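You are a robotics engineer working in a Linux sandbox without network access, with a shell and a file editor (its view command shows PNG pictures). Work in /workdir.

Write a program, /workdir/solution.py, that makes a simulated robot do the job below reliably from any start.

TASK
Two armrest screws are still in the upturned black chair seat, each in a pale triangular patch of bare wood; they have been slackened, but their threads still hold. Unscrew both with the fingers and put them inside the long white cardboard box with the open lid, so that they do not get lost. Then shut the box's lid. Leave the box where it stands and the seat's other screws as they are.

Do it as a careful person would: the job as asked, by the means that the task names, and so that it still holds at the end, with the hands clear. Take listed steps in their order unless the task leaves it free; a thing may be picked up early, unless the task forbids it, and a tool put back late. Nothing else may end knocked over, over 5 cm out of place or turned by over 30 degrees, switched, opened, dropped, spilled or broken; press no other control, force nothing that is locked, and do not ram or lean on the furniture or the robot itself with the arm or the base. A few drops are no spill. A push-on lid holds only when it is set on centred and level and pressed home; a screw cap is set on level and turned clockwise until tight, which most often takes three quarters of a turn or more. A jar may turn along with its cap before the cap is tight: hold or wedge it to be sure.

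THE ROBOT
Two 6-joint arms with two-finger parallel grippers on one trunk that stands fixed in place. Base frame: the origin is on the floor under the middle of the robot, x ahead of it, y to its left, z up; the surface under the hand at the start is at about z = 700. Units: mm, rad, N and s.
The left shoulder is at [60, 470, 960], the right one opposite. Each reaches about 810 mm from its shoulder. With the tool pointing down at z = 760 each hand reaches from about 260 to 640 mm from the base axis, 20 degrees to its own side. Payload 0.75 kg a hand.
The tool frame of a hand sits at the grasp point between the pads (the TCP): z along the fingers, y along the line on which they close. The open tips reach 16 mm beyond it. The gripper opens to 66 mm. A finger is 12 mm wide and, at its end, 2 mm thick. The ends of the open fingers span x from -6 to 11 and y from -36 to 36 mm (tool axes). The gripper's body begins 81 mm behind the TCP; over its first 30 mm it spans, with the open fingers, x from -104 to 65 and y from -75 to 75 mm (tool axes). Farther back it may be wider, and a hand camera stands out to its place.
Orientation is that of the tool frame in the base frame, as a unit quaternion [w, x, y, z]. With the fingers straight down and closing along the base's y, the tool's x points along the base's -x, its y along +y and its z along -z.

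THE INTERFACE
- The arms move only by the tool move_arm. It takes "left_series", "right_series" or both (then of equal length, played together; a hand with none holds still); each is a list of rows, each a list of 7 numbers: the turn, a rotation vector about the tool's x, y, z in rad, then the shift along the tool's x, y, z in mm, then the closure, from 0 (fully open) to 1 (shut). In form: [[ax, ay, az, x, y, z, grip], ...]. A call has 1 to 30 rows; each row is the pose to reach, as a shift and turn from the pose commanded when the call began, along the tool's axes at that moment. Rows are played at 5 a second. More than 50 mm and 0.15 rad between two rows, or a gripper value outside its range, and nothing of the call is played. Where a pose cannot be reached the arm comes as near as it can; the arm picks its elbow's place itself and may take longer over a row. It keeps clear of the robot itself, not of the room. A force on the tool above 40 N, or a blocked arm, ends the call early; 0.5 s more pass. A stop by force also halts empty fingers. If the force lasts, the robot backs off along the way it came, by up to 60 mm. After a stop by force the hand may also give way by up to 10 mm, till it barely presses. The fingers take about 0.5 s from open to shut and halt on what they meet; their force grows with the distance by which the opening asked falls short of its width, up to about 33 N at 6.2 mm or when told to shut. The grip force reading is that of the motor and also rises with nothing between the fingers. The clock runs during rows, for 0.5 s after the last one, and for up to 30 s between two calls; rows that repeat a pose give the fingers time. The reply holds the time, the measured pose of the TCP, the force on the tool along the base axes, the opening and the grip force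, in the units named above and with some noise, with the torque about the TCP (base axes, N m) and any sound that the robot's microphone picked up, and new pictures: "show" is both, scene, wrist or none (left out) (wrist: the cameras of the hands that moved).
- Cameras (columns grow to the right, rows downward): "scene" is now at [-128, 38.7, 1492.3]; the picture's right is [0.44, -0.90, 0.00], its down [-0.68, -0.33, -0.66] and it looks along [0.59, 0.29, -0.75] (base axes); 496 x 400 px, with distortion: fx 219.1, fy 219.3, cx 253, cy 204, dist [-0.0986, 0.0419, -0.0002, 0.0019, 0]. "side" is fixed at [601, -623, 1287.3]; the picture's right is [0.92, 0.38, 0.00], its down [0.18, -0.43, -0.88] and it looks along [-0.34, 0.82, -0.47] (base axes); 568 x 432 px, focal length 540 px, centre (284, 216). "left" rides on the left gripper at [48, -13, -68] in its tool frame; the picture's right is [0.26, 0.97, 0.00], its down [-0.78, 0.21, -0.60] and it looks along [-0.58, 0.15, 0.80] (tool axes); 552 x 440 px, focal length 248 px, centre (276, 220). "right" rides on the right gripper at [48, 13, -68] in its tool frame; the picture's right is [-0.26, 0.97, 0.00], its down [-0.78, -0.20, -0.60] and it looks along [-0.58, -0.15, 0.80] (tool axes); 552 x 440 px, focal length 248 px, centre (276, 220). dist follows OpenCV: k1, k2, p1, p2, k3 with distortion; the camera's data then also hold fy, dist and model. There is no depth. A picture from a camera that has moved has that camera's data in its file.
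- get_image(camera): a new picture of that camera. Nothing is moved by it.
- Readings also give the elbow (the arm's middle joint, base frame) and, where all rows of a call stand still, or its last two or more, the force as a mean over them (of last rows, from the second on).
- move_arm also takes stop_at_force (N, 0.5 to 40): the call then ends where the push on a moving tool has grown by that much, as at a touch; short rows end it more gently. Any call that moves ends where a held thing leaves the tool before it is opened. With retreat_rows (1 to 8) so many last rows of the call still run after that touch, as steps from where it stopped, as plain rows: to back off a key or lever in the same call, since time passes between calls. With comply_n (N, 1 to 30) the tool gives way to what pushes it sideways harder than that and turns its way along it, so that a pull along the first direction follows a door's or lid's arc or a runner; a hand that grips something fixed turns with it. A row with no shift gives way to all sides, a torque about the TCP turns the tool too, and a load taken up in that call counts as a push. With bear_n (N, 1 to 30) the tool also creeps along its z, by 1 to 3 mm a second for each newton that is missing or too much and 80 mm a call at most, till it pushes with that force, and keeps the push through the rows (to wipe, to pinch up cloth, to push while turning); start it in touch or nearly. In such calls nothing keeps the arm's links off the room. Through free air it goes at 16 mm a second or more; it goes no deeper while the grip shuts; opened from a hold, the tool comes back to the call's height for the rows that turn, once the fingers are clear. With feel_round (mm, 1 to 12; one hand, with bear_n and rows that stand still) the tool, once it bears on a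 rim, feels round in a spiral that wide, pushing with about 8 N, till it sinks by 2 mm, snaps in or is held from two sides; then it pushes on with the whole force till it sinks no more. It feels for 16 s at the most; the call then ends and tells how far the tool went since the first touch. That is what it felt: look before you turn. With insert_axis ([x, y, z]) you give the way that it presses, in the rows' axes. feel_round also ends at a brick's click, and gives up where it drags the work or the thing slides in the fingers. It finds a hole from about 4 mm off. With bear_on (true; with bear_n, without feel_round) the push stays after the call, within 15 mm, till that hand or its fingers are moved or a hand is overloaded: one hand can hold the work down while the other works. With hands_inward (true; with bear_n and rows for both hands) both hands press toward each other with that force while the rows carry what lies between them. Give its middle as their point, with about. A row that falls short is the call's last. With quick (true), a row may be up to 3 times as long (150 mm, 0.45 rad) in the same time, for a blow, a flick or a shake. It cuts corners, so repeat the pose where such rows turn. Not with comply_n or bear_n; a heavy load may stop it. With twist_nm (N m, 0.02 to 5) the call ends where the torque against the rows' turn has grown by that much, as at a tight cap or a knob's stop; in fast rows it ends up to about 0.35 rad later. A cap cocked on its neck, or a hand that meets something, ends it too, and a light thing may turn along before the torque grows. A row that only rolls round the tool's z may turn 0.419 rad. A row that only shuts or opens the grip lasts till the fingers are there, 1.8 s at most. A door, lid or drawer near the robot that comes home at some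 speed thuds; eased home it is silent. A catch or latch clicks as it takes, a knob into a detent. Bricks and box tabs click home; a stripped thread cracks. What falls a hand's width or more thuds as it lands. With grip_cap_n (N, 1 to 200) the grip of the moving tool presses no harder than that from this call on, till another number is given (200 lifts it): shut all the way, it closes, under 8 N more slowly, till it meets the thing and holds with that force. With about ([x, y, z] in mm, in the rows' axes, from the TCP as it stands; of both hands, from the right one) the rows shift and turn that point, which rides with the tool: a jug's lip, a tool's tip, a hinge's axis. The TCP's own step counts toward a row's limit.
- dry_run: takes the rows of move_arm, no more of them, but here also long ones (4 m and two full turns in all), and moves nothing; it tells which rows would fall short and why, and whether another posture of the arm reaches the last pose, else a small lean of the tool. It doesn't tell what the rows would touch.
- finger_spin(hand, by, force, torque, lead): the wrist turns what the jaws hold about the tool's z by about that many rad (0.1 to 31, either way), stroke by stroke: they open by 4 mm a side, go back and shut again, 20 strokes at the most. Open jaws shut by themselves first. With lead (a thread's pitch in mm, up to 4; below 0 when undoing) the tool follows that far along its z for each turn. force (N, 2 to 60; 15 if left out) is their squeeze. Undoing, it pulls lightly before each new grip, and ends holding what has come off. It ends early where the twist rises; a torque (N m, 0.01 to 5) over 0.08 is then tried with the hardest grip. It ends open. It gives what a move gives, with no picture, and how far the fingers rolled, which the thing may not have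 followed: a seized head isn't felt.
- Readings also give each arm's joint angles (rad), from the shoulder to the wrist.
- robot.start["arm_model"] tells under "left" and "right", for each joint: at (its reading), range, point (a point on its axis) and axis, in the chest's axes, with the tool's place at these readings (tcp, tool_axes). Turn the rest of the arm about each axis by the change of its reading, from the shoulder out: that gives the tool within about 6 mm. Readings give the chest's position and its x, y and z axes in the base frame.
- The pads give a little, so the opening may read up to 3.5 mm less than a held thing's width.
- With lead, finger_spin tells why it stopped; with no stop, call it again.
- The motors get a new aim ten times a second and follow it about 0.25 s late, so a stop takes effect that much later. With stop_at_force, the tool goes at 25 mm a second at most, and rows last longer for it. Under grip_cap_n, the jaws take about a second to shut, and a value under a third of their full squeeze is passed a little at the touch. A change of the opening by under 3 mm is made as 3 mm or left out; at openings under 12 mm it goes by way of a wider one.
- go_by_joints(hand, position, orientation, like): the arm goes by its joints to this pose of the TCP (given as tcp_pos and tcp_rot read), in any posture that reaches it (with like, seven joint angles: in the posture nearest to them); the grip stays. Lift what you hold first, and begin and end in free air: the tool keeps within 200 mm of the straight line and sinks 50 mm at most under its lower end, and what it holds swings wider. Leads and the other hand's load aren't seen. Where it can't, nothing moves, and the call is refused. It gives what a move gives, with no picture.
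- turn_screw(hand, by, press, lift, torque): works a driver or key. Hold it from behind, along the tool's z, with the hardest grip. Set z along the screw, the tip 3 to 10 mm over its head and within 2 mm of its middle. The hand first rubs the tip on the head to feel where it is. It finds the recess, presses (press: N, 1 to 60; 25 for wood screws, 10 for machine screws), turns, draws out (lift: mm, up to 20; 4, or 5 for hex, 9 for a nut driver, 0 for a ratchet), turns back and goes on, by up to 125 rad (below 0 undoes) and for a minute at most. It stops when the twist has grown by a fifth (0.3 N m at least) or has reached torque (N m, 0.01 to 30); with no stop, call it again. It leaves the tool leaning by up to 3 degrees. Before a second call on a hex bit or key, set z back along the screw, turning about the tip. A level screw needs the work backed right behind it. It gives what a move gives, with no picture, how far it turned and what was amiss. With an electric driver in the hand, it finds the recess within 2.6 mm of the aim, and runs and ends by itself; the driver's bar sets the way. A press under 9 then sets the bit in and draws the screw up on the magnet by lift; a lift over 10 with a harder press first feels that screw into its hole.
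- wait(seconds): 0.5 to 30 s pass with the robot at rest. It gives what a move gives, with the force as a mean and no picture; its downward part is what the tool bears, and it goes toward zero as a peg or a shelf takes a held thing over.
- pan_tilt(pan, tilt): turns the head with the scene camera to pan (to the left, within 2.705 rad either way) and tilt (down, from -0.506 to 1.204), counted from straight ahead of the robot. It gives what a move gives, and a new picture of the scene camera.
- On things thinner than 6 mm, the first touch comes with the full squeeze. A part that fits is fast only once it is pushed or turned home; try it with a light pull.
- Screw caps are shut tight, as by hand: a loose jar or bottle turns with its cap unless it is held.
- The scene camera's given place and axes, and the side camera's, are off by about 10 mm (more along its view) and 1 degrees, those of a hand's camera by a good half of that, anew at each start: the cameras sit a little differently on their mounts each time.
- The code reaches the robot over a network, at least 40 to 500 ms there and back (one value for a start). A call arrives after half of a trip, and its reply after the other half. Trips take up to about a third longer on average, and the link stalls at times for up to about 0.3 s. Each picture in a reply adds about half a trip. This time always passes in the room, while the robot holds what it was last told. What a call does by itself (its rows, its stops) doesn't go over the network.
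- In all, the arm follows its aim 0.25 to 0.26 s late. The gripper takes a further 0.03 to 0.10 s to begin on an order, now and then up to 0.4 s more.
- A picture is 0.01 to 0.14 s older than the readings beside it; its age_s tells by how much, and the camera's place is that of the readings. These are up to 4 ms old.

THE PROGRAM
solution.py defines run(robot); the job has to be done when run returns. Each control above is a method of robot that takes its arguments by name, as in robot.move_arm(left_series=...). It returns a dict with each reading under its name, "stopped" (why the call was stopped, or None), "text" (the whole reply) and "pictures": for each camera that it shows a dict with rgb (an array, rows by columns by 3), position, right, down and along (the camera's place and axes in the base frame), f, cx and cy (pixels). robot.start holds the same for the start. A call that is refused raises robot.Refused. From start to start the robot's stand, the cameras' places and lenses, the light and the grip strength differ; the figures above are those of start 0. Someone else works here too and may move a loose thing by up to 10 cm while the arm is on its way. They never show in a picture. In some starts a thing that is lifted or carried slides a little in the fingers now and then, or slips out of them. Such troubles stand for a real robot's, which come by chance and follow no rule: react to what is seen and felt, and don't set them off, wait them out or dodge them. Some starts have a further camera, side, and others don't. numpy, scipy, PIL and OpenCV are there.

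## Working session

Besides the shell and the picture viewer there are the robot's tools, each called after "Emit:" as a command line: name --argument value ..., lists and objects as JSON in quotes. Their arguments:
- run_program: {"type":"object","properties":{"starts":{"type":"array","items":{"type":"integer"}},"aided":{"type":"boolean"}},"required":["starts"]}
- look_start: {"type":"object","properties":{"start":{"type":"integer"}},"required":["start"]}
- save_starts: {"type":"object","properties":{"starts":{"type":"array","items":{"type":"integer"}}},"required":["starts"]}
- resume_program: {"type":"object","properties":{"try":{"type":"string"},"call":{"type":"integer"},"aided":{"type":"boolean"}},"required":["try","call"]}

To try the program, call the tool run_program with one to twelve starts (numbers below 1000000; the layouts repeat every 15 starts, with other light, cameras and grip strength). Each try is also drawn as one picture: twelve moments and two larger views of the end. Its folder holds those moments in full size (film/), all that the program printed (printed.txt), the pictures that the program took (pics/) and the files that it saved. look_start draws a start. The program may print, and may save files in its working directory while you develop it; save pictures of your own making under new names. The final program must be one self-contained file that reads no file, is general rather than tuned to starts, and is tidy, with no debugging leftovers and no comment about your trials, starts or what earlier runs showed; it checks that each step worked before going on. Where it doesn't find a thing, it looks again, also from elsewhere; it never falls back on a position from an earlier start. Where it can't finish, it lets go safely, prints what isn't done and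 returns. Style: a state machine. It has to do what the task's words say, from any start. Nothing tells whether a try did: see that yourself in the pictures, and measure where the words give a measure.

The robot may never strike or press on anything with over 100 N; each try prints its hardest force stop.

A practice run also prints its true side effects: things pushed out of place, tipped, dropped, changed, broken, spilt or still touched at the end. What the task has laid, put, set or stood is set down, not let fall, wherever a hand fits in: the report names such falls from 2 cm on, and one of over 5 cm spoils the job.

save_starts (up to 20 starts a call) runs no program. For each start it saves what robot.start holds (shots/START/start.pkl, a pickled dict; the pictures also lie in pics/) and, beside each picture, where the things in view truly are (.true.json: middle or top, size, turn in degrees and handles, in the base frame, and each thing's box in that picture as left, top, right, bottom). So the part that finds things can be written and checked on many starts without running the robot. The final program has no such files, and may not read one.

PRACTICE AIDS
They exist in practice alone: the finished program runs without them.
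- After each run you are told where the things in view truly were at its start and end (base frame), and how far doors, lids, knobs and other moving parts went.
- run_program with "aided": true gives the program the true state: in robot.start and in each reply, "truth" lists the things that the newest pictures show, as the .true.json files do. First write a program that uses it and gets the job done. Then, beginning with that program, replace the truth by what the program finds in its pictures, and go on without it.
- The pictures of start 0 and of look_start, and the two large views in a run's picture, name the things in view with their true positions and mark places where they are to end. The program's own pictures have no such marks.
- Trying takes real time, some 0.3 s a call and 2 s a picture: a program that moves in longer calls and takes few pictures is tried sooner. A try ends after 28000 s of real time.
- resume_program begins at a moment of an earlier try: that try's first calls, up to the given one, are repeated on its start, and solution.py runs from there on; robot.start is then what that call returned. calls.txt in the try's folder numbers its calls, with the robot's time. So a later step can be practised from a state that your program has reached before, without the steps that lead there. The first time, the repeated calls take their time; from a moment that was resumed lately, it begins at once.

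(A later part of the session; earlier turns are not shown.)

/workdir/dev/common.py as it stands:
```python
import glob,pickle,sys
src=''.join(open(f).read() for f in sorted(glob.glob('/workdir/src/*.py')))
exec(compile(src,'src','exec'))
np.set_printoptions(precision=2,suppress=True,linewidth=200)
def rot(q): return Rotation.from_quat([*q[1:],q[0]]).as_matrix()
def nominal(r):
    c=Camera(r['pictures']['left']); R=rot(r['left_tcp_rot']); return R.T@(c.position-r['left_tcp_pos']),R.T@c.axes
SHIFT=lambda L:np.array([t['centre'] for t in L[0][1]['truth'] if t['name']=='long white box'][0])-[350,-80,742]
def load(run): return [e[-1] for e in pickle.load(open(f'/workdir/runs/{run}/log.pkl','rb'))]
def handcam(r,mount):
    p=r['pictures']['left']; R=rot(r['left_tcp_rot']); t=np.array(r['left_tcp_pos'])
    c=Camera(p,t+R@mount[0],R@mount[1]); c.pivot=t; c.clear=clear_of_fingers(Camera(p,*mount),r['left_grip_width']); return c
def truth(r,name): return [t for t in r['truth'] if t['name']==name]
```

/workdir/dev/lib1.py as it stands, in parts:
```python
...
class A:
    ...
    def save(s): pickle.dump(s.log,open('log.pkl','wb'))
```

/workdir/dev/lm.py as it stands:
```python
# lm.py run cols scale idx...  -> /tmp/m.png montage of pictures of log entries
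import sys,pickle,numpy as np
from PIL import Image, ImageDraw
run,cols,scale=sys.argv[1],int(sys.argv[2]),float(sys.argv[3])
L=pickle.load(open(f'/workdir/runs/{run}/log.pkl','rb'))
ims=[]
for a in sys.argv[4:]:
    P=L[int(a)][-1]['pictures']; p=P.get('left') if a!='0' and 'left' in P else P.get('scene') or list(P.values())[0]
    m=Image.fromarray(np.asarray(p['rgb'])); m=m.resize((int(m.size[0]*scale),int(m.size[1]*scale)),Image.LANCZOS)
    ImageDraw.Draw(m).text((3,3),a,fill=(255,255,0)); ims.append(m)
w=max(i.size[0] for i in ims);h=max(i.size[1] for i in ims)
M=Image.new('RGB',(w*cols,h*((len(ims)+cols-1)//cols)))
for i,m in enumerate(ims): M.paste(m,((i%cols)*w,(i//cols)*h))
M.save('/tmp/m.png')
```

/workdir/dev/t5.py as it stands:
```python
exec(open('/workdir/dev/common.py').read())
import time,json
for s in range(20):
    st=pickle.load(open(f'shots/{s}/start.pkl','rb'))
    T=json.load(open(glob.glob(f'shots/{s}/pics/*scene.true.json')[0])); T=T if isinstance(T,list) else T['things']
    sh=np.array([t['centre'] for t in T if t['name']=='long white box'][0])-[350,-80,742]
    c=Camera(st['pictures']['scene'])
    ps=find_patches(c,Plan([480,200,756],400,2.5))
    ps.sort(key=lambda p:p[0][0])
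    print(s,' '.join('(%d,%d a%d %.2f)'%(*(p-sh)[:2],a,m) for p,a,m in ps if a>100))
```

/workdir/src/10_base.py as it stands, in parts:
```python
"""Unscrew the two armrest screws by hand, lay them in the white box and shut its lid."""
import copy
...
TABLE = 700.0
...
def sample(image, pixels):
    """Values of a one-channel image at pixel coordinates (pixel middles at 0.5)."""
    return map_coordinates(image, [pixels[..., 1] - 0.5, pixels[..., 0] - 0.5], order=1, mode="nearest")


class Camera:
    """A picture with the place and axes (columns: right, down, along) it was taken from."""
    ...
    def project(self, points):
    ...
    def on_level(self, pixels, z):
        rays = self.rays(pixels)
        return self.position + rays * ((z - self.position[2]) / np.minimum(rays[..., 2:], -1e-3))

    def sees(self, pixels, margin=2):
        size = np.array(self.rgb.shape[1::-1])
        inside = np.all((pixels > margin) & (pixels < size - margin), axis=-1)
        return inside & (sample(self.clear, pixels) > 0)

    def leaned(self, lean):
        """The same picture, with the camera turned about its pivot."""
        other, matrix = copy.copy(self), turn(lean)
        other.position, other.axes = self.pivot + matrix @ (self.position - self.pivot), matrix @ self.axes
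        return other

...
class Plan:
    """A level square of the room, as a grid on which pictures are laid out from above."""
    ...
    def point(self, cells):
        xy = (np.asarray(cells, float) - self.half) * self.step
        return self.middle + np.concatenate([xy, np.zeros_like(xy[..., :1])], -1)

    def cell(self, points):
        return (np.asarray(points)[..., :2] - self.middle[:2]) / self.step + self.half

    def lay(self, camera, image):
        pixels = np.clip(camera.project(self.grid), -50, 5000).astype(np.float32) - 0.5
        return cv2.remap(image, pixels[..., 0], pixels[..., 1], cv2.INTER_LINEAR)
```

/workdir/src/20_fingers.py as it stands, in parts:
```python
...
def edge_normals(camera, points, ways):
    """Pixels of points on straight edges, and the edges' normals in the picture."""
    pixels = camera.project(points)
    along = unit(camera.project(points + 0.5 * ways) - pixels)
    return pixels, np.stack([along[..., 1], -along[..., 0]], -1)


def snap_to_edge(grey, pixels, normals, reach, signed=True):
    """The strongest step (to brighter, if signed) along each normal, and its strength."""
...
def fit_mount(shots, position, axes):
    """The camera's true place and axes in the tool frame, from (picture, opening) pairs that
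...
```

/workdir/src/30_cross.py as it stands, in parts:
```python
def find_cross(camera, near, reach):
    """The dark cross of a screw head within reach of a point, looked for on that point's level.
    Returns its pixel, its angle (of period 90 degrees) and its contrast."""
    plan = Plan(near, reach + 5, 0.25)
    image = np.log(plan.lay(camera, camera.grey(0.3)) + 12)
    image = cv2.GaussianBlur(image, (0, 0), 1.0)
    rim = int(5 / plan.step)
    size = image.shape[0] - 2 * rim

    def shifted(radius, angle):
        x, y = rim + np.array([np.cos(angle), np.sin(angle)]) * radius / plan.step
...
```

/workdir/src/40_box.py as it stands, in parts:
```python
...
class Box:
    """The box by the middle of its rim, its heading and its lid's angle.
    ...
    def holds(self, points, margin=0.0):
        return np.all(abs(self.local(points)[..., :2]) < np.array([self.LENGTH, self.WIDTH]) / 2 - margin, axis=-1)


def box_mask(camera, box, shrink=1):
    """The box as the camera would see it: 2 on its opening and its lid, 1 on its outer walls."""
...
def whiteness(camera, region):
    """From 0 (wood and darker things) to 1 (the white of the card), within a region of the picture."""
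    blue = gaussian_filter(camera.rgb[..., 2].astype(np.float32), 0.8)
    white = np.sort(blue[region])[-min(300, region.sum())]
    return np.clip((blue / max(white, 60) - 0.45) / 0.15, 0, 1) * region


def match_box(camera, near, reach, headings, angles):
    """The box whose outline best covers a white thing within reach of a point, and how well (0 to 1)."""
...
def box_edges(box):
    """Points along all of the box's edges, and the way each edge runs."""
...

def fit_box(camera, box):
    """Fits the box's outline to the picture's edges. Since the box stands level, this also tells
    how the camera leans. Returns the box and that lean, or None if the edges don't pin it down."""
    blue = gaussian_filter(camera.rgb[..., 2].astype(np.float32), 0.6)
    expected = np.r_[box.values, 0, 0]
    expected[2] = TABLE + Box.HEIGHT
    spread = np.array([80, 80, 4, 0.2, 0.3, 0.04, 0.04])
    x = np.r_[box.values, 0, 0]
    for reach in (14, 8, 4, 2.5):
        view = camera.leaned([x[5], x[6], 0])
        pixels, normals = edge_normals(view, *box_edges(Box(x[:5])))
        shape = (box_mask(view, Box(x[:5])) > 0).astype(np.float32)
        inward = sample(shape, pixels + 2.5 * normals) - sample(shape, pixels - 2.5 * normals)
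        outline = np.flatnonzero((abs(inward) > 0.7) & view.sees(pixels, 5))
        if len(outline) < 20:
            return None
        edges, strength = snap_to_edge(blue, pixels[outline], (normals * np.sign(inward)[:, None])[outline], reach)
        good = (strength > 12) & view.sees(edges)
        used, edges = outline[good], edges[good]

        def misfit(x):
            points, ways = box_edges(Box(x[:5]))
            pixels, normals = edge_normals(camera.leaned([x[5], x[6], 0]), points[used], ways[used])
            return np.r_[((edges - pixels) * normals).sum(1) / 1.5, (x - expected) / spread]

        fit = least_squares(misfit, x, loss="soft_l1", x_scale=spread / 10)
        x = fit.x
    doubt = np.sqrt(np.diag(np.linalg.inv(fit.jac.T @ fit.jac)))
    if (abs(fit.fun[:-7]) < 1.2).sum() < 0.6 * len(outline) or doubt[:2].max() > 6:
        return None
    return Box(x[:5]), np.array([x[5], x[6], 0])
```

View /tmp/m.png

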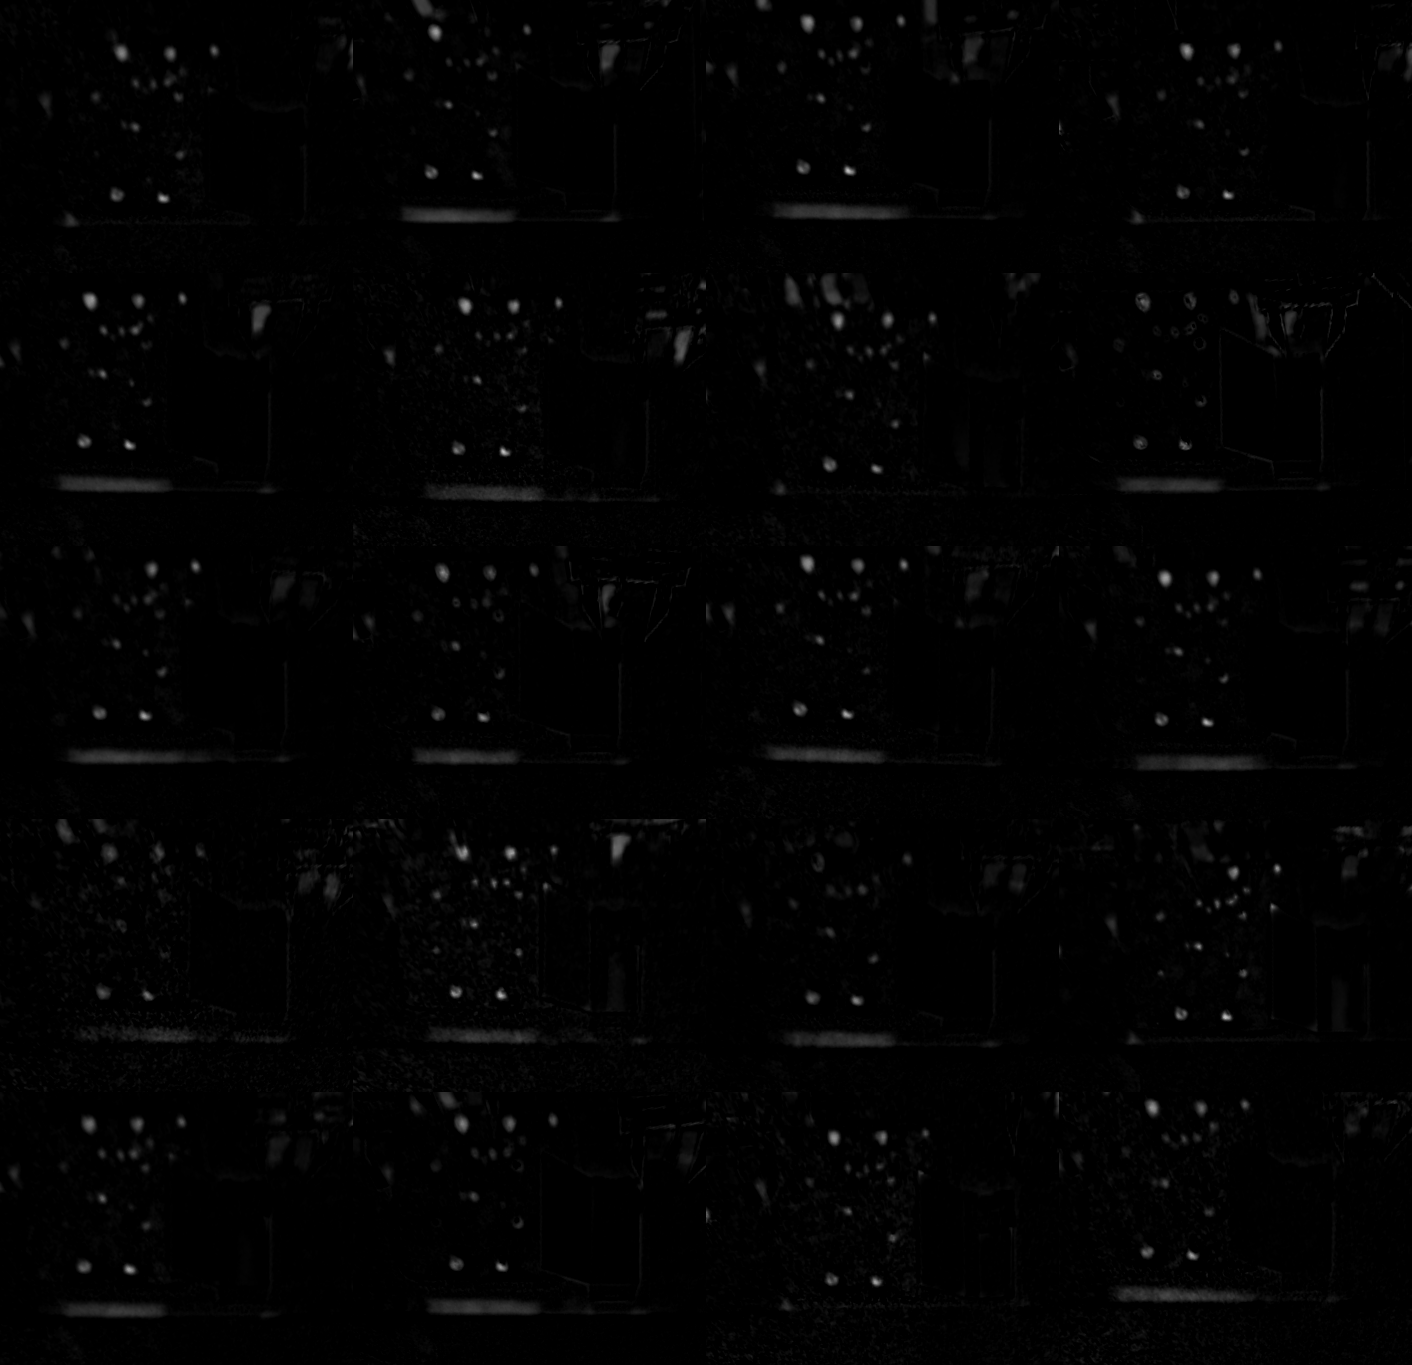

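```bash
cd /workdir; python3 - <<'E'
s=open('src/10_base.py').read()
s=s.replace('''    return map_coordinates(image, [pixels[..., 1] - 0.5, pixels[..., 0] - 0.5], order=1, mode="nearest")
''','''    rows_cols = pixels.reshape(-1, 2).T[::-1] - 0.5
    return map_coordinates(image, rows_cols, order=1, mode="nearest").reshape(pixels.shape[:-1])
''')
open('src/10_base.py','w').write(s)
E
python3 dev/t5.py; python3 dev/t6.py | sed 's/array//g' | tail -26
```

```text
0 (213,444 a598 0.19) (269,213 a293 0.44) (278,329 a523 0.31) (378,170 a289 0.17) (448,283 a259 0.20) (511,507 a608 0.14) (523,175 a291 0.16) (523,381 a347 0.14) (557,281 a249 0.14) (565,197 a421 0.17) (631,194 a474 0.36) (634,317 a645 0.48) (639,85 a280 0.25) (810,491 a736 0.21)
1 (170,-125 a518 0.12) (276,212 a250 0.39) (284,325 a507 0.33) (383,170 a216 0.15) (453,282 a216 0.19) (525,173 a337 0.12) (527,381 a338 0.12) (564,200 a332 0.14) (634,315 a540 0.54) (641,86 a249 0.19)
2 (288,213 a279 0.49) (296,328 a454 0.34) (396,169 a247 0.18) (470,283 a244 0.22) (520,-50 a337 0.12) (532,505 a560 0.17) (547,381 a344 0.14) (582,201 a335 0.22) (657,192 a472 0.34) (658,316 a649 0.52) (664,83 a269 0.25) (679,-195 a345 0.10) (773,-83 a349 0.11)
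3 (220,425 a526 0.19) (277,199 a254 0.39) (284,311 a490 0.28) (385,157 a237 0.14) (455,269 a264 0.18) (527,365 a337 0.12) (530,161 a252 0.11) (563,267 a234 0.11) (569,186 a380 0.15) (638,301 a566 0.51) (639,181 a465 0.37) (650,73 a271 0.20)
4 (285,198 a264 0.42) (294,310 a501 0.36) (392,153 a261 0.14) (463,264 a238 0.24) (519,480 a435 0.11) (540,360 a343 0.13) (572,261 a225 0.18) (574,181 a326 0.25) (646,174 a456 0.34) (646,295 a685 0.58) (652,64 a249 0.27) (783,-124 a438 0.13)
5 (268,192 a244 0.45) (276,308 a419 0.34) (377,148 a247 0.16) (448,260 a209 0.23) (508,478 a499 0.22) (525,356 a277 0.14) (559,257 a194 0.11) (632,168 a452 0.42) (634,290 a626 0.58) (641,57 a235 0.26)
6 (225,435 a491 0.17) (275,195 a280 0.35) (286,312 a540 0.37) (388,147 a236 0.18) (461,262 a262 0.21) (527,485 a521 0.18) (535,149 a291 0.13) (537,360 a308 0.13) (572,259 a240 0.12) (646,290 a562 0.49) (648,166 a470 0.38) (653,54 a258 0.23) (803,411 a297 0.10)
7 (283,207 a326 0.27) (290,317 a465 0.24) (391,164 a249 0.10) (461,275 a289 0.14) (642,308 a589 0.30) (645,190 a466 0.16) (655,83 a468 0.15)
8 (291,209 a295 0.43) (297,322 a520 0.34) (400,165 a299 0.17) (471,279 a253 0.19) (545,171 a362 0.11) (546,376 a334 0.10) (585,197 a436 0.16) (657,191 a495 0.37) (664,82 a288 0.32) (797,-154 a558 0.14)
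9 (286,195 a288 0.36) (295,307 a504 0.27) (395,152 a285 0.12) (466,264 a276 0.19) (524,479 a397 0.14) (540,359 a407 0.11) (648,296 a575 0.42) (648,177 a465 0.24) (655,68 a333 0.20)
10 (294,218 a283 0.43) (306,336 a490 0.36) (403,169 a195 0.10) (480,286 a248 0.24) (548,513 a553 0.19) (553,169 a339 0.13) (560,385 a308 0.16) (590,200 a272 0.20) (593,282 a219 0.14) (667,190 a537 0.36) (669,76 a270 0.30) (672,317 a704 0.55)
11 (274,200 a255 0.42) (280,315 a438 0.32) (383,157 a224 0.17) (451,272 a241 0.22) (509,490 a554 0.16) (527,368 a282 0.11) (615,-179 a575 0.15) (635,305 a585 0.58) (636,184 a469 0.39) (645,75 a273 0.24)
12 (274,202 a313 0.30) (281,313 a535 0.27) (450,268 a432 0.11) (560,267 a281 0.14) (630,296 a735 0.27) (631,174 a531 0.23) (633,70 a305 0.15) (722,-145 a325 0.12)
13 (162,-145 a380 0.10) (276,201 a272 0.45) (282,313 a399 0.41) (382,156 a209 0.18) (387,362 a193 0.12) (453,268 a201 0.26) (525,361 a285 0.20) (526,156 a238 0.17) (558,265 a181 0.16) (631,177 a415 0.51) (631,296 a574 0.51) (638,68 a219 0.21)
14 (261,194 a318 0.36) (268,305 a506 0.30) (366,151 a272 0.16) (432,261 a331 0.16) (536,258 a450 0.10) (615,67 a342 0.16)
15 (214,435 a452 0.15) (271,202 a243 0.47) (277,316 a425 0.33) (380,159 a235 0.20) (447,272 a169 0.26) (504,489 a550 0.16) (522,367 a276 0.15) (524,160 a185 0.15) (555,271 a157 0.14) (632,184 a409 0.41) (642,75 a186 0.29) (749,222 a374 0.12) (819,168 a734 0.16)
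16 (272,197 a313 0.45) (278,310 a559 0.34) (381,154 a318 0.15) (450,265 a247 0.25) (561,266 a276 0.14) (635,298 a678 0.40) (635,177 a536 0.33) (641,67 a281 0.22) (651,-177 a555 0.11) (655,-277 a357 0.12)
17 (278,200 a273 0.36) (285,313 a528 0.28) (385,155 a281 0.12) (454,268 a296 0.18) (513,484 a457 0.12) (635,298 a624 0.44) (636,179 a523 0.32) (645,70 a348 0.23) (680,414 a510 0.17)
18 (231,419 a465 0.15) (291,195 a255 0.40) (296,306 a447 0.30) (401,153 a303 0.21) (468,266 a224 0.20) (540,361 a290 0.11) (544,158 a236 0.14) (576,266 a203 0.11) (651,300 a521 0.49) (652,180 a454 0.35) (662,72 a218 0.17)
19 (306,188 a270 0.38) (315,300 a468 0.33) (415,145 a309 0.15) (488,257 a311 0.20) (549,473 a490 0.12) (628,135 a313 0.15) (675,165 a477 0.33) (677,287 a598 0.52) (684,55 a257 0.22) (727,405 a436 0.18)
('007_start0', 168) [348. -77. 886.] 0.94 0.1s (([-4.3 ,  6.63,  0.  ]), ([-1.43, -0.54])) | (([-2.53, -5.03, -4.58]), ([-0.94,  0.14]), ([-4.17,  1.09]))
10 (305,88 a132 0.12) (290,211 a228 0.47) (300,324 a285 0.36)
12 (286,214 a246 0.50) (294,326 a327 0.44)
14 (385,167 a47 0.12) (462,275 a111 0.22) (296,322 a295 0.38)
16 (386,167 a92 0.15) (284,213 a90 0.19) (295,321 a284 0.29)
18 (387,167 a73 0.14) (287,211 a233 0.49) (297,322 a296 0.37)
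22 (286,206 a212 0.43) (296,320 a287 0.36)
24 (301,86 a122 0.11) (287,206 a242 0.51)
26 (289,206 a196 0.31) (241,260 a633 0.16) (297,322 a350 0.42)
('007_start9', 5) [299.   3. 952.] 0.97 0.1s (([6.25, 1.03, 0.  ]), ([  2.86, 145.75])) | (([ 1.12, -1.6 ,  0.79]), ([  1.71, 150.09]), ([0.09, 0.86]))
('007_start9', 52) [284. -15. 898.] 0.94 0.2s (([12.36,  4.52,  0.  ]), ([  5.73, 148.43])) | (([ 1.67, -0.76, -0.02]), ([  1.57, 150.18]), ([0.33, 0.78]))
('007_start9', 54) [284. -74. 859.] 0.90 0.1s (([5.72, 4.03, 0.  ]), ([  5.01, 153.27])) | (([-0.  , -1.27, -1.92]), ([  1.58, 149.59]), ([0.12, 0.87]))
('007_start9', 57) [286. -75. 799.] 0.76 0.1s (([-58.15,   4.58,   0.  ]), ([-12.18, 147.89])) | None
('007_start9', 71) [281. -72. 839.] 0.83 0.1s (([-33.94,   1.96,   0.  ]), ([  3.58, 148.97])) | None
('007_start9', 112) [310. -15. 898.] 0.95 0.2s (([-24.29,  -0.66,   0.  ]), ([ -2.15, 159.71])) | (([ 0.41, -2.4 ,  0.1 ]), ([  1.56, 150.5 ]), ([-0.16,  0.89]))
('007_start9', 115) [311. -75. 860.] 0.97 0.0s (([-107.15,   -1.94,    0.  ]), ([  0.72, 148.43])) | None
('007_start9', 137) [349. 114. 862.] 0.97 0.1s (([10.05, 15.61,  0.  ]), ([  2.15, 143.06])) | (([10.89,  5.68,  0.44]), ([  2.09, 149.07]), ([ 0.25, -0.11]))
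('007_start9', 172) [347. -78. 890.] 0.98 0.1s (([ 0.87, -3.24,  0.  ]), ([ 1.43, -2.15])) | (([ 0.05, -3.92,  0.37]), ([1.68, 0.2 ]), ([-0.87,  0.14]))
10 (309,73 a129 0.11) (390,162 a62 0.12) (286,197 a235 0.51) (290,308 a285 0.38)
12 (291,200 a264 0.54) (293,314 a335 0.47)
14 (393,157 a89 0.17) (461,270 a105 0.28) (293,309 a304 0.42)
16 (391,159 a102 0.18) (287,200 a233 0.47) (290,312 a327 0.39)
18 (394,159 a83 0.15) (289,201 a219 0.50) (239,227 a429 0.12) (292,311 a288 0.39)
22 (390,160 a75 0.13) (283,198 a215 0.47) (287,308 a279 0.33)
24 (308,73 a104 0.12) (285,199 a251 0.55) (238,228 a267 0.12)
26 (286,197 a185 0.32) (289,309 a313 0.49)
```

```bash
cd /workdir; python3 - <<'E'
exec(open('/workdir/dev/common.py').read())
from PIL import Image
ims=[]
for run,idx in (('007_start0',(59,123)),('007_start9',(67,141))):
    L=load(run); last=None
    for i,r in enumerate(L):
        if isinstance(r,dict) and r.get('truth'):
            v=[(t['centre'],t.get('now')) for t in r['truth'] if 'box' in t['name']]
            if len(v)==2 and v!=last and i<150: print(run,i,v); last=v
    for i in idx:
        if 'side' in L[i]['pictures']:
            c=Camera(L[i]['pictures']['side']); p=c.project(np.array(L[i-1]['left_tcp_pos'])+[0,0,60]).astype(int)
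            ims.append(cv2.resize(c.rgb[p[1]-100:p[1]+100,p[0]-120:p[0]+120],None,fx=1.8,fy=1.8,interpolation=cv2.INTER_CUBIC))
print([i.shape for i in ims])
Image.fromarray(np.hstack(ims)).save('/tmp/m.png')
E
```

```text
007_start0 0 [([350.0, 29.0, 814.0], 150.0), ([350.0, -80.0, 742.0], None)]
007_start0 134 [([350.0, 26.0, 815.0], 148.2), ([350.0, -82.0, 742.0], None)]
007_start0 135 [([350.0, 26.0, 815.0], 148.6), ([350.0, -82.0, 742.0], None)]
007_start0 138 [([350.0, 26.0, 816.0], 148.0), ([350.0, -82.0, 742.0], None)]
007_start0 139 [([350.0, 22.0, 821.0], 141.6), ([350.0, -82.0, 742.0], None)]
007_start0 140 [([350.0, 22.0, 821.0], 141.3), ([350.0, -82.0, 742.0], None)]
007_start0 141 [([350.0, 17.0, 827.0], 134.3), ([350.0, -82.0, 742.0], None)]
007_start0 142 [([350.0, 10.0, 832.0], 126.0), ([350.0, -82.0, 742.0], None)]
007_start0 143 [([350.0, 10.0, 832.0], 125.8), ([350.0, -82.0, 742.0], None)]
007_start0 144 [([350.0, 2.0, 837.0], 116.6), ([350.0, -82.0, 742.0], None)]
007_start0 145 [([350.0, -9.0, 842.0], 104.8), ([350.0, -82.0, 742.0], None)]
007_start0 146 [([350.0, -10.0, 842.0], 104.6), ([350.0, -82.0, 742.0], None)]
007_start0 147 [([350.0, -19.0, 844.0], 95.4), ([350.0, -82.0, 742.0], None)]
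007_start0 148 [([350.0, -29.0, 844.0], 86.1), ([350.0, -82.0, 742.0], None)]
007_start0 149 [([350.0, -29.0, 844.0], 86.0), ([350.0, -82.0, 742.0], None)]
007_start9 0 [([400.0, 129.0, 814.0], 150.0), ([400.0, 20.0, 742.0], None)]
007_start9 138 [([400.0, 127.0, 815.0], 148.2), ([400.0, 19.0, 742.0], None)]
007_start9 139 [([400.0, 127.0, 816.0], 147.7), ([400.0, 19.0, 742.0], None)]
007_start9 140 [([400.0, 127.0, 816.0], 147.8), ([400.0, 19.0, 742.0], None)]
007_start9 142 [([400.0, 127.0, 816.0], 147.6), ([400.0, 19.0, 742.0], None)]
007_start9 143 [([400.0, 122.0, 822.0], 140.3), ([400.0, 19.0, 742.0], None)]
007_start9 144 [([400.0, 122.0, 822.0], 140.1), ([400.0, 19.0, 742.0], None)]
007_start9 145 [([400.0, 117.0, 827.0], 133.4), ([400.0, 19.0, 742.0], None)]
007_start9 146 [([400.0, 111.0, 833.0], 125.6), ([400.0, 19.0, 742.0], None)]
007_start9 147 [([400.0, 111.0, 833.0], 125.4), ([400.0, 19.0, 742.0], None)]
007_start9 148 [([400.0, 104.0, 837.0], 117.8), ([400.0, 19.0, 742.0], None)]
007_start9 149 [([400.0, 94.0, 841.0], 107.1), ([400.0, 19.0, 742.0], None)]
[(360, 432, 3), (360, 432, 3), (360, 432, 3), (360, 432, 3)]
```

View /tmp/m.png

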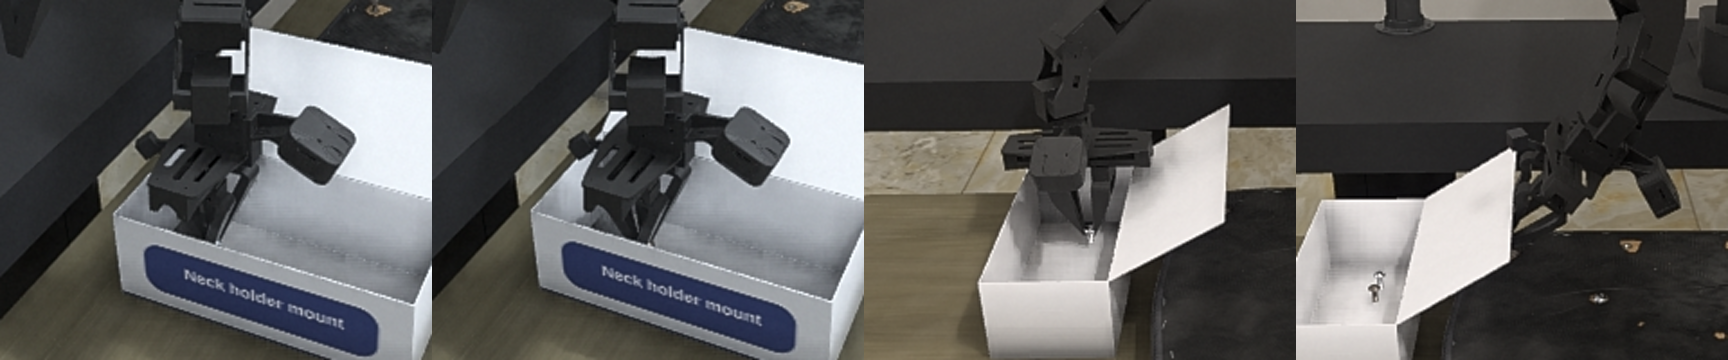

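```bash
cd /workdir
python3 - <<'E'
s=open('src/40_box.py').read()
a=s.index('def fit_box(')
s=s[:a]+'''def fit_box(camera, box):
    """Fits the box's outline to the picture's edges. Since the box stands level, this also tells how
    the camera leans. Returns the share of the outline that agrees, the box and that lean, or None."""
    blue = gaussian_filter(camera.rgb[..., 2].astype(np.float32), 0.6)
    x = np.r_[box.values, 0, 0]
    expected = np.r_[x[:2], TABLE + Box.HEIGHT, x[3:]]
    spread = np.array([80, 80, 4, 0.2, 0.3, 0.04, 0.04])
    for reach in (18, 9, 4, 2.5):
        view = camera.leaned([x[5], x[6], 0])
        pixels, normals = edge_normals(view, *box_edges(Box(x[:5])))
        shape = (box_mask(view, Box(x[:5])) > 0).astype(np.float32)
        inward = sample(shape, pixels + 2.5 * normals) - sample(shape, pixels - 2.5 * normals)
        outline = np.flatnonzero((abs(inward) > 0.7) & view.sees(pixels, 5))
        if len(outline) < 20:
            return None
        edges, strength = snap_to_edge(blue, pixels[outline], (normals * np.sign(inward)[:, None])[outline], reach)
        good = (strength > 12) & view.sees(edges)
        used, edges = outline[good], edges[good]

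        def misfit(x):
            points, ways = box_edges(Box(x[:5]))
            pixels, normals = edge_normals(camera.leaned([x[5], x[6], 0]), points[used], ways[used])
            return np.r_[((edges - pixels) * normals).sum(1) / 1.5, (x - expected) / spread]

        fit = least_squares(misfit, x, loss="soft_l1", x_scale=spread / 10)
        x = fit.x
    agreeing = abs(fit.fun[:-7]) < 1.2
    slopes = fit.jac[np.r_[agreeing, [True] * 7]]
    doubt = np.sqrt(np.diag(np.linalg.inv(slopes.T @ slopes)))
    share = agreeing.sum() / len(outline)
    return (share, Box(x[:5]), np.array([x[5], x[6], 0])) if share > 0.7 and doubt[:2].max() < 6 else None


def see_box(camera, known, angles):
    """The box in a hand camera's picture, near where it was last seen, and the camera's lean."""
    guesses = [Box(np.r_[known.values[:4], angle]) for angle in angles]
    guesses.append(match_box(camera, known.middle, 400, [known.heading], angles)[0])
    fits = [fit for fit in (fit_box(camera, guess) for guess in guesses if guess) if fit]
    fits = [fit for fit in fits if box_overlap(camera.leaned(fit[2]), fit[1]) > 0.8]
    return max(fits, key=lambda fit: fit[0])[1:] if fits else None


def box_overlap(camera, box):
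    """How well the box covers the white in its neighbourhood, from 0 to 1."""
    mask = box_mask(camera, box)
    region = (cv2.dilate(mask, np.ones((61, 61), np.uint8)) > 0) & (camera.clear > 0)
    white, face = whiteness(camera, region), (mask == 2) & region
    return white[face].sum() / (face.sum() + white[mask == 0].sum() + 1)


def spots_in_box(camera, box):
    """Places of the small dark things on the box's floor."""
    plan = Plan(np.r_[box.middle[:2], box.floor + 8], Box.LENGTH / 2 + 15, 0.8)
    grey = plan.lay(camera, camera.grey(0.5)) + 10
    darker = 1 - grey / cv2.medianBlur(np.minimum(grey, 255).astype(np.uint8), 37)
    through_rim = camera.on_level(camera.project(plan.grid), box.middle[2])
    visible = box.holds(plan.grid, -3) & box.holds(through_rim, 1) & (plan.lay(camera, camera.clear) > 0)
    strength = cv2.GaussianBlur(np.clip(darker - 0.15, 0, None) * visible, (0, 0), 3.5 / plan.step)
    peaks = (strength >= cv2.dilate(strength, np.ones((23, 23)))) & (strength > 0.01)
    return [(plan.point(cell[::-1]), strength[tuple(cell)]) for cell in np.argwhere(peaks)]
'''
open('src/40_box.py','w').write(s)

s=open('src/30_cross.py').read()
s=s.replace('''

def find_cross(''','''

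# ---------------------------------------------------------------- seeing a screw

def find_cross(''',1)
s+='''

def locate(sightings, guess):
    """The point that (camera, pixel) sightings meet in, and the lean that the cameras have in common."""
    def misfit(x):
        errors = [camera.leaned([x[3], x[4], 0]).project(x[:3]) - pixel for camera, pixel in sightings]
        return np.r_[np.ravel(errors), x[3:] / 0.03]

    fit = least_squares(misfit, np.r_[guess, 0, 0], loss="soft_l1", f_scale=2, x_scale=[1, 1, 1, 0.01, 0.01])
    return fit.x[:3], np.r_[fit.x[3:], 0], abs(fit.fun[:-2]).max()
'''
open('src/30_cross.py','w').write(s)

s=open('src/35_patch.py').read()
s+='''

def patch_level(cameras, head):
    """The height at which the pictures agree on the outline of the patch round a screw."""
    warmth = [(camera.rgb[..., 0].astype(np.float32) - camera.rgb[..., 2]) for camera in cameras]
    levels, misfits = head[2] - np.arange(0, 32, 0.5), []
    for level in levels:
        plan = Plan(np.r_[head[:2], level], 20, 0.8)
        laid = np.array([plan.lay(camera, image) for camera, image in zip(cameras, warmth)])
        laid = (laid - laid.mean((1, 2), keepdims=True)) / (laid.std((1, 2), keepdims=True) + 1e-3)
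        misfits.append(laid.std(0).mean())
    return levels[np.argmin(misfits)]
'''
open('src/35_patch.py','w').write(s)
E
cat > dev/t6.py <<'E'
exec(open('/workdir/dev/common.py').read())
import time
def test(tag,r,m,sh,off,ang=[2.6]):
    c=handcam(r,m); t=time.time()
    f=see_box(c,Box(np.r_[np.array([350,-80,784.])+sh+off,0.02,0]),ang)
    print(tag,off,np.round(r['left_tcp_pos']-sh),'%.1fs'%(time.time()-t),f and (f[0].middle-sh-[350,-80,784],np.degrees(f[0].values[3:]),np.degrees(f[1][:2]),'%.2f'%box_overlap(c.leaned(f[1]),f[0])))
    return f
for run,idx,shut,ins,scr in (('007_start0',(5,45,47,102),168,(63,127),((10,22,24,26,31),(71,73,75,81))),('007_start9',(5,52,54,112),172,(71,131),((10,22,24,26,34),(82,84,86,94)))):
    L=load(run); sh=np.array(truth(L[0],'long white box')[0]['centre'])-[350,-80,742]
    m=fit_mount([(L[5]['pictures']['left'],L[5]['left_grip_width'])],*nominal(L[0]))
    for i in idx[::-1]:
        test(i,L[i],m,sh,[60,-70,0]); f=test(i,L[i],m,sh,[8,-8,0])
    test(shut,L[shut],m,sh,[5,5,0],[0,.8,1.6,2.6])
    for i in ins+idx:
        print('spots',i,[(p.round(),round(float(s),3)) for p,s in spots_in_box(handcam(L[i],m).leaned(f[1]),f[0])],[t['centre'] for t in truth(L[i],'armrest screw') if t['centre'][2]<730])
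    for k,ii in enumerate(scr):
        H=np.array([287,195+115*k,772])+sh
        cs=[handcam(L[i],m) for i in ii]; S=[(c,find_cross(c,H,20)[0]) for c in cs]
        H,lean,res=locate(S,H); print('head',H,np.degrees(lean),res,patch_level([c.leaned(lean) for c in cs[-4:-1]],H))
E
python3 dev/t6.py | sed 's/array//g'
```

```text
102 [60, -70, 0] [300. -16. 888.] 0.3s None
102 [8, -8, 0] [300. -16. 888.] 0.2s None
47 [60, -70, 0] [287. -76. 851.] 0.4s (([ 4.01,  4.42, -2.85]), ([ -0.12, 146.39]), ([-1.09,  2.17]), '0.89')
47 [8, -8, 0] [287. -76. 851.] 0.2s (([ 4.01,  4.42, -2.85]), ([ -0.12, 146.39]), ([-1.09,  2.17]), '0.89')
45 [60, -70, 0] [286. -15. 890.] 0.2s (([ 3.1 ,  3.26, -2.36]), ([ -0.51, 149.94]), ([-2.18,  1.98]), '0.96')
45 [8, -8, 0] [286. -15. 890.] 0.2s (([ 3.1 ,  3.26, -2.36]), ([ -0.51, 149.94]), ([-2.18,  1.98]), '0.96')
5 [60, -70, 0] [302.   1. 952.] 0.2s (([ 4.04,  4.02, -2.22]), ([ -0.03, 149.33]), ([-2.02,  1.8 ]), '0.98')
5 [8, -8, 0] [302.   1. 952.] 0.2s (([ 4.1 ,  3.91, -2.17]), ([ -0.02, 149.37]), ([-2.05,  1.79]), '0.97')
168 [5, 5, 0] [348. -77. 886.] 0.5s (([-2.51, -5.04, -4.57]), ([-0.94,  0.13]), ([-4.18,  1.08]), '0.99')
spots 63 [(([284., -78., 710.]), 0.184), (([235., -56., 710.]), 0.086), (([468., -50., 710.]), 0.016), (([235., -26., 710.]), 0.035), (([447., -26., 710.]), 0.018), (([471., -26., 710.]), 0.042)] [[279.0, -81.0, 714.0]]
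spots 127 [(([304., -74., 710.]), 0.339), (([445., -26., 710.]), 0.035), (([469., -25., 710.]), 0.057)] [[279.0, -81.0, 714.0], [301.0, -77.0, 709.0]]
spots 5 [(([472., -28., 710.]), 0.032)] []
spots 45 [(([235., -22., 710.]), 0.018), (([254., -22., 710.]), 0.015)] []
spots 47 [(([394., -60., 710.]), 0.322), (([324., -59., 710.]), 0.165), (([235., -55., 710.]), 0.057), (([354., -50., 710.]), 0.398), (([235., -26., 710.]), 0.043), (([450., -26., 710.]), 0.051), (([471., -26., 710.]), 0.067)] []
spots 102 [(([282., -79., 710.]), 0.174), (([259., -22., 710.]), 0.01)] [[279.0, -81.0, 714.0]]
head [287.73 198.88 771.95] [-2.16  1.83  0.  ] 0.9277912438826661 757.4479756609974
head [286.95 313.19 772.47] [-2.31  0.64  0.  ] 0.7488932329592899 756.4730742516031
112 [60, -70, 0] [310. -15. 898.] 0.3s (([ 0.66, -1.9 , -0.15]), ([  1.6 , 150.13]), ([0.03, 0.9 ]), '0.98')
112 [8, -8, 0] [310. -15. 898.] 0.2s (([ 0.66, -1.9 , -0.15]), ([  1.6 , 150.13]), ([0.03, 0.9 ]), '0.98')
54 [60, -70, 0] [284. -74. 859.] 0.2s None
54 [8, -8, 0] [284. -74. 859.] 0.2s (([ 0.03, -0.96, -1.94]), ([  1.64, 149.4 ]), ([0.26, 0.9 ]), '0.92')
52 [60, -70, 0] [284. -15. 898.] 0.3s (([ 1.67, -0.82,  0.01]), ([  1.56, 150.23]), ([0.31, 0.78]), '0.97')
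52 [8, -8, 0] [284. -15. 898.] 0.2s (([ 1.67, -0.79, -0.01]), ([  1.56, 150.19]), ([0.33, 0.78]), '0.97')
5 [60, -70, 0] [299.   3. 952.] 0.2s (([ 1.11, -1.56,  0.77]), ([  1.71, 150.07]), ([0.1 , 0.86]), '0.98')
5 [8, -8, 0] [299.   3. 952.] 0.2s (([ 1.2 , -1.77,  0.86]), ([  1.71, 150.17]), ([0.04, 0.84]), '0.98')
172 [5, 5, 0] [347. -78. 890.] 0.6s (([ 0.03, -3.89,  0.37]), ([1.67, 0.19]), ([-0.84,  0.15]), '0.99')
spots 71 [(([331.,  25., 713.]), 0.13), (([279.,  41., 713.]), 0.05), (([279.,  66., 713.]), 0.04), (([485.,  72., 713.]), 0.016), (([507.,  72., 713.]), 0.056)] [[331.0, 29.0, 714.0]]
spots 131 [(([359.,  23., 713.]), 0.297), (([331.,  25., 713.]), 0.091), (([508.,  71., 713.]), 0.082)] [[358.0, 27.0, 714.0], [331.0, 29.0, 714.0]]
spots 5 [(([519.,  65., 713.]), 0.055)] []
spots 52 [] []
spots 54 [(([392.,  40., 713.]), 0.197), (([278.,  44., 713.]), 0.037), (([430.,  45., 713.]), 0.347), (([279.,  65., 713.]), 0.039), (([510.,  71., 713.]), 0.051)] []
spots 112 [(([493., -31., 713.]), 0.037), (([331.,  22., 713.]), 0.157)] [[331.0, 29.0, 714.0]]
head [336.29 294.3  772.51] [0.59 1.03 0.  ] 0.8728489125411443 757.0056419408422
head [336.49 410.35 773.  ] [-0.01  0.72  0.  ] 0.39488552044201697 756.4983982586149
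```

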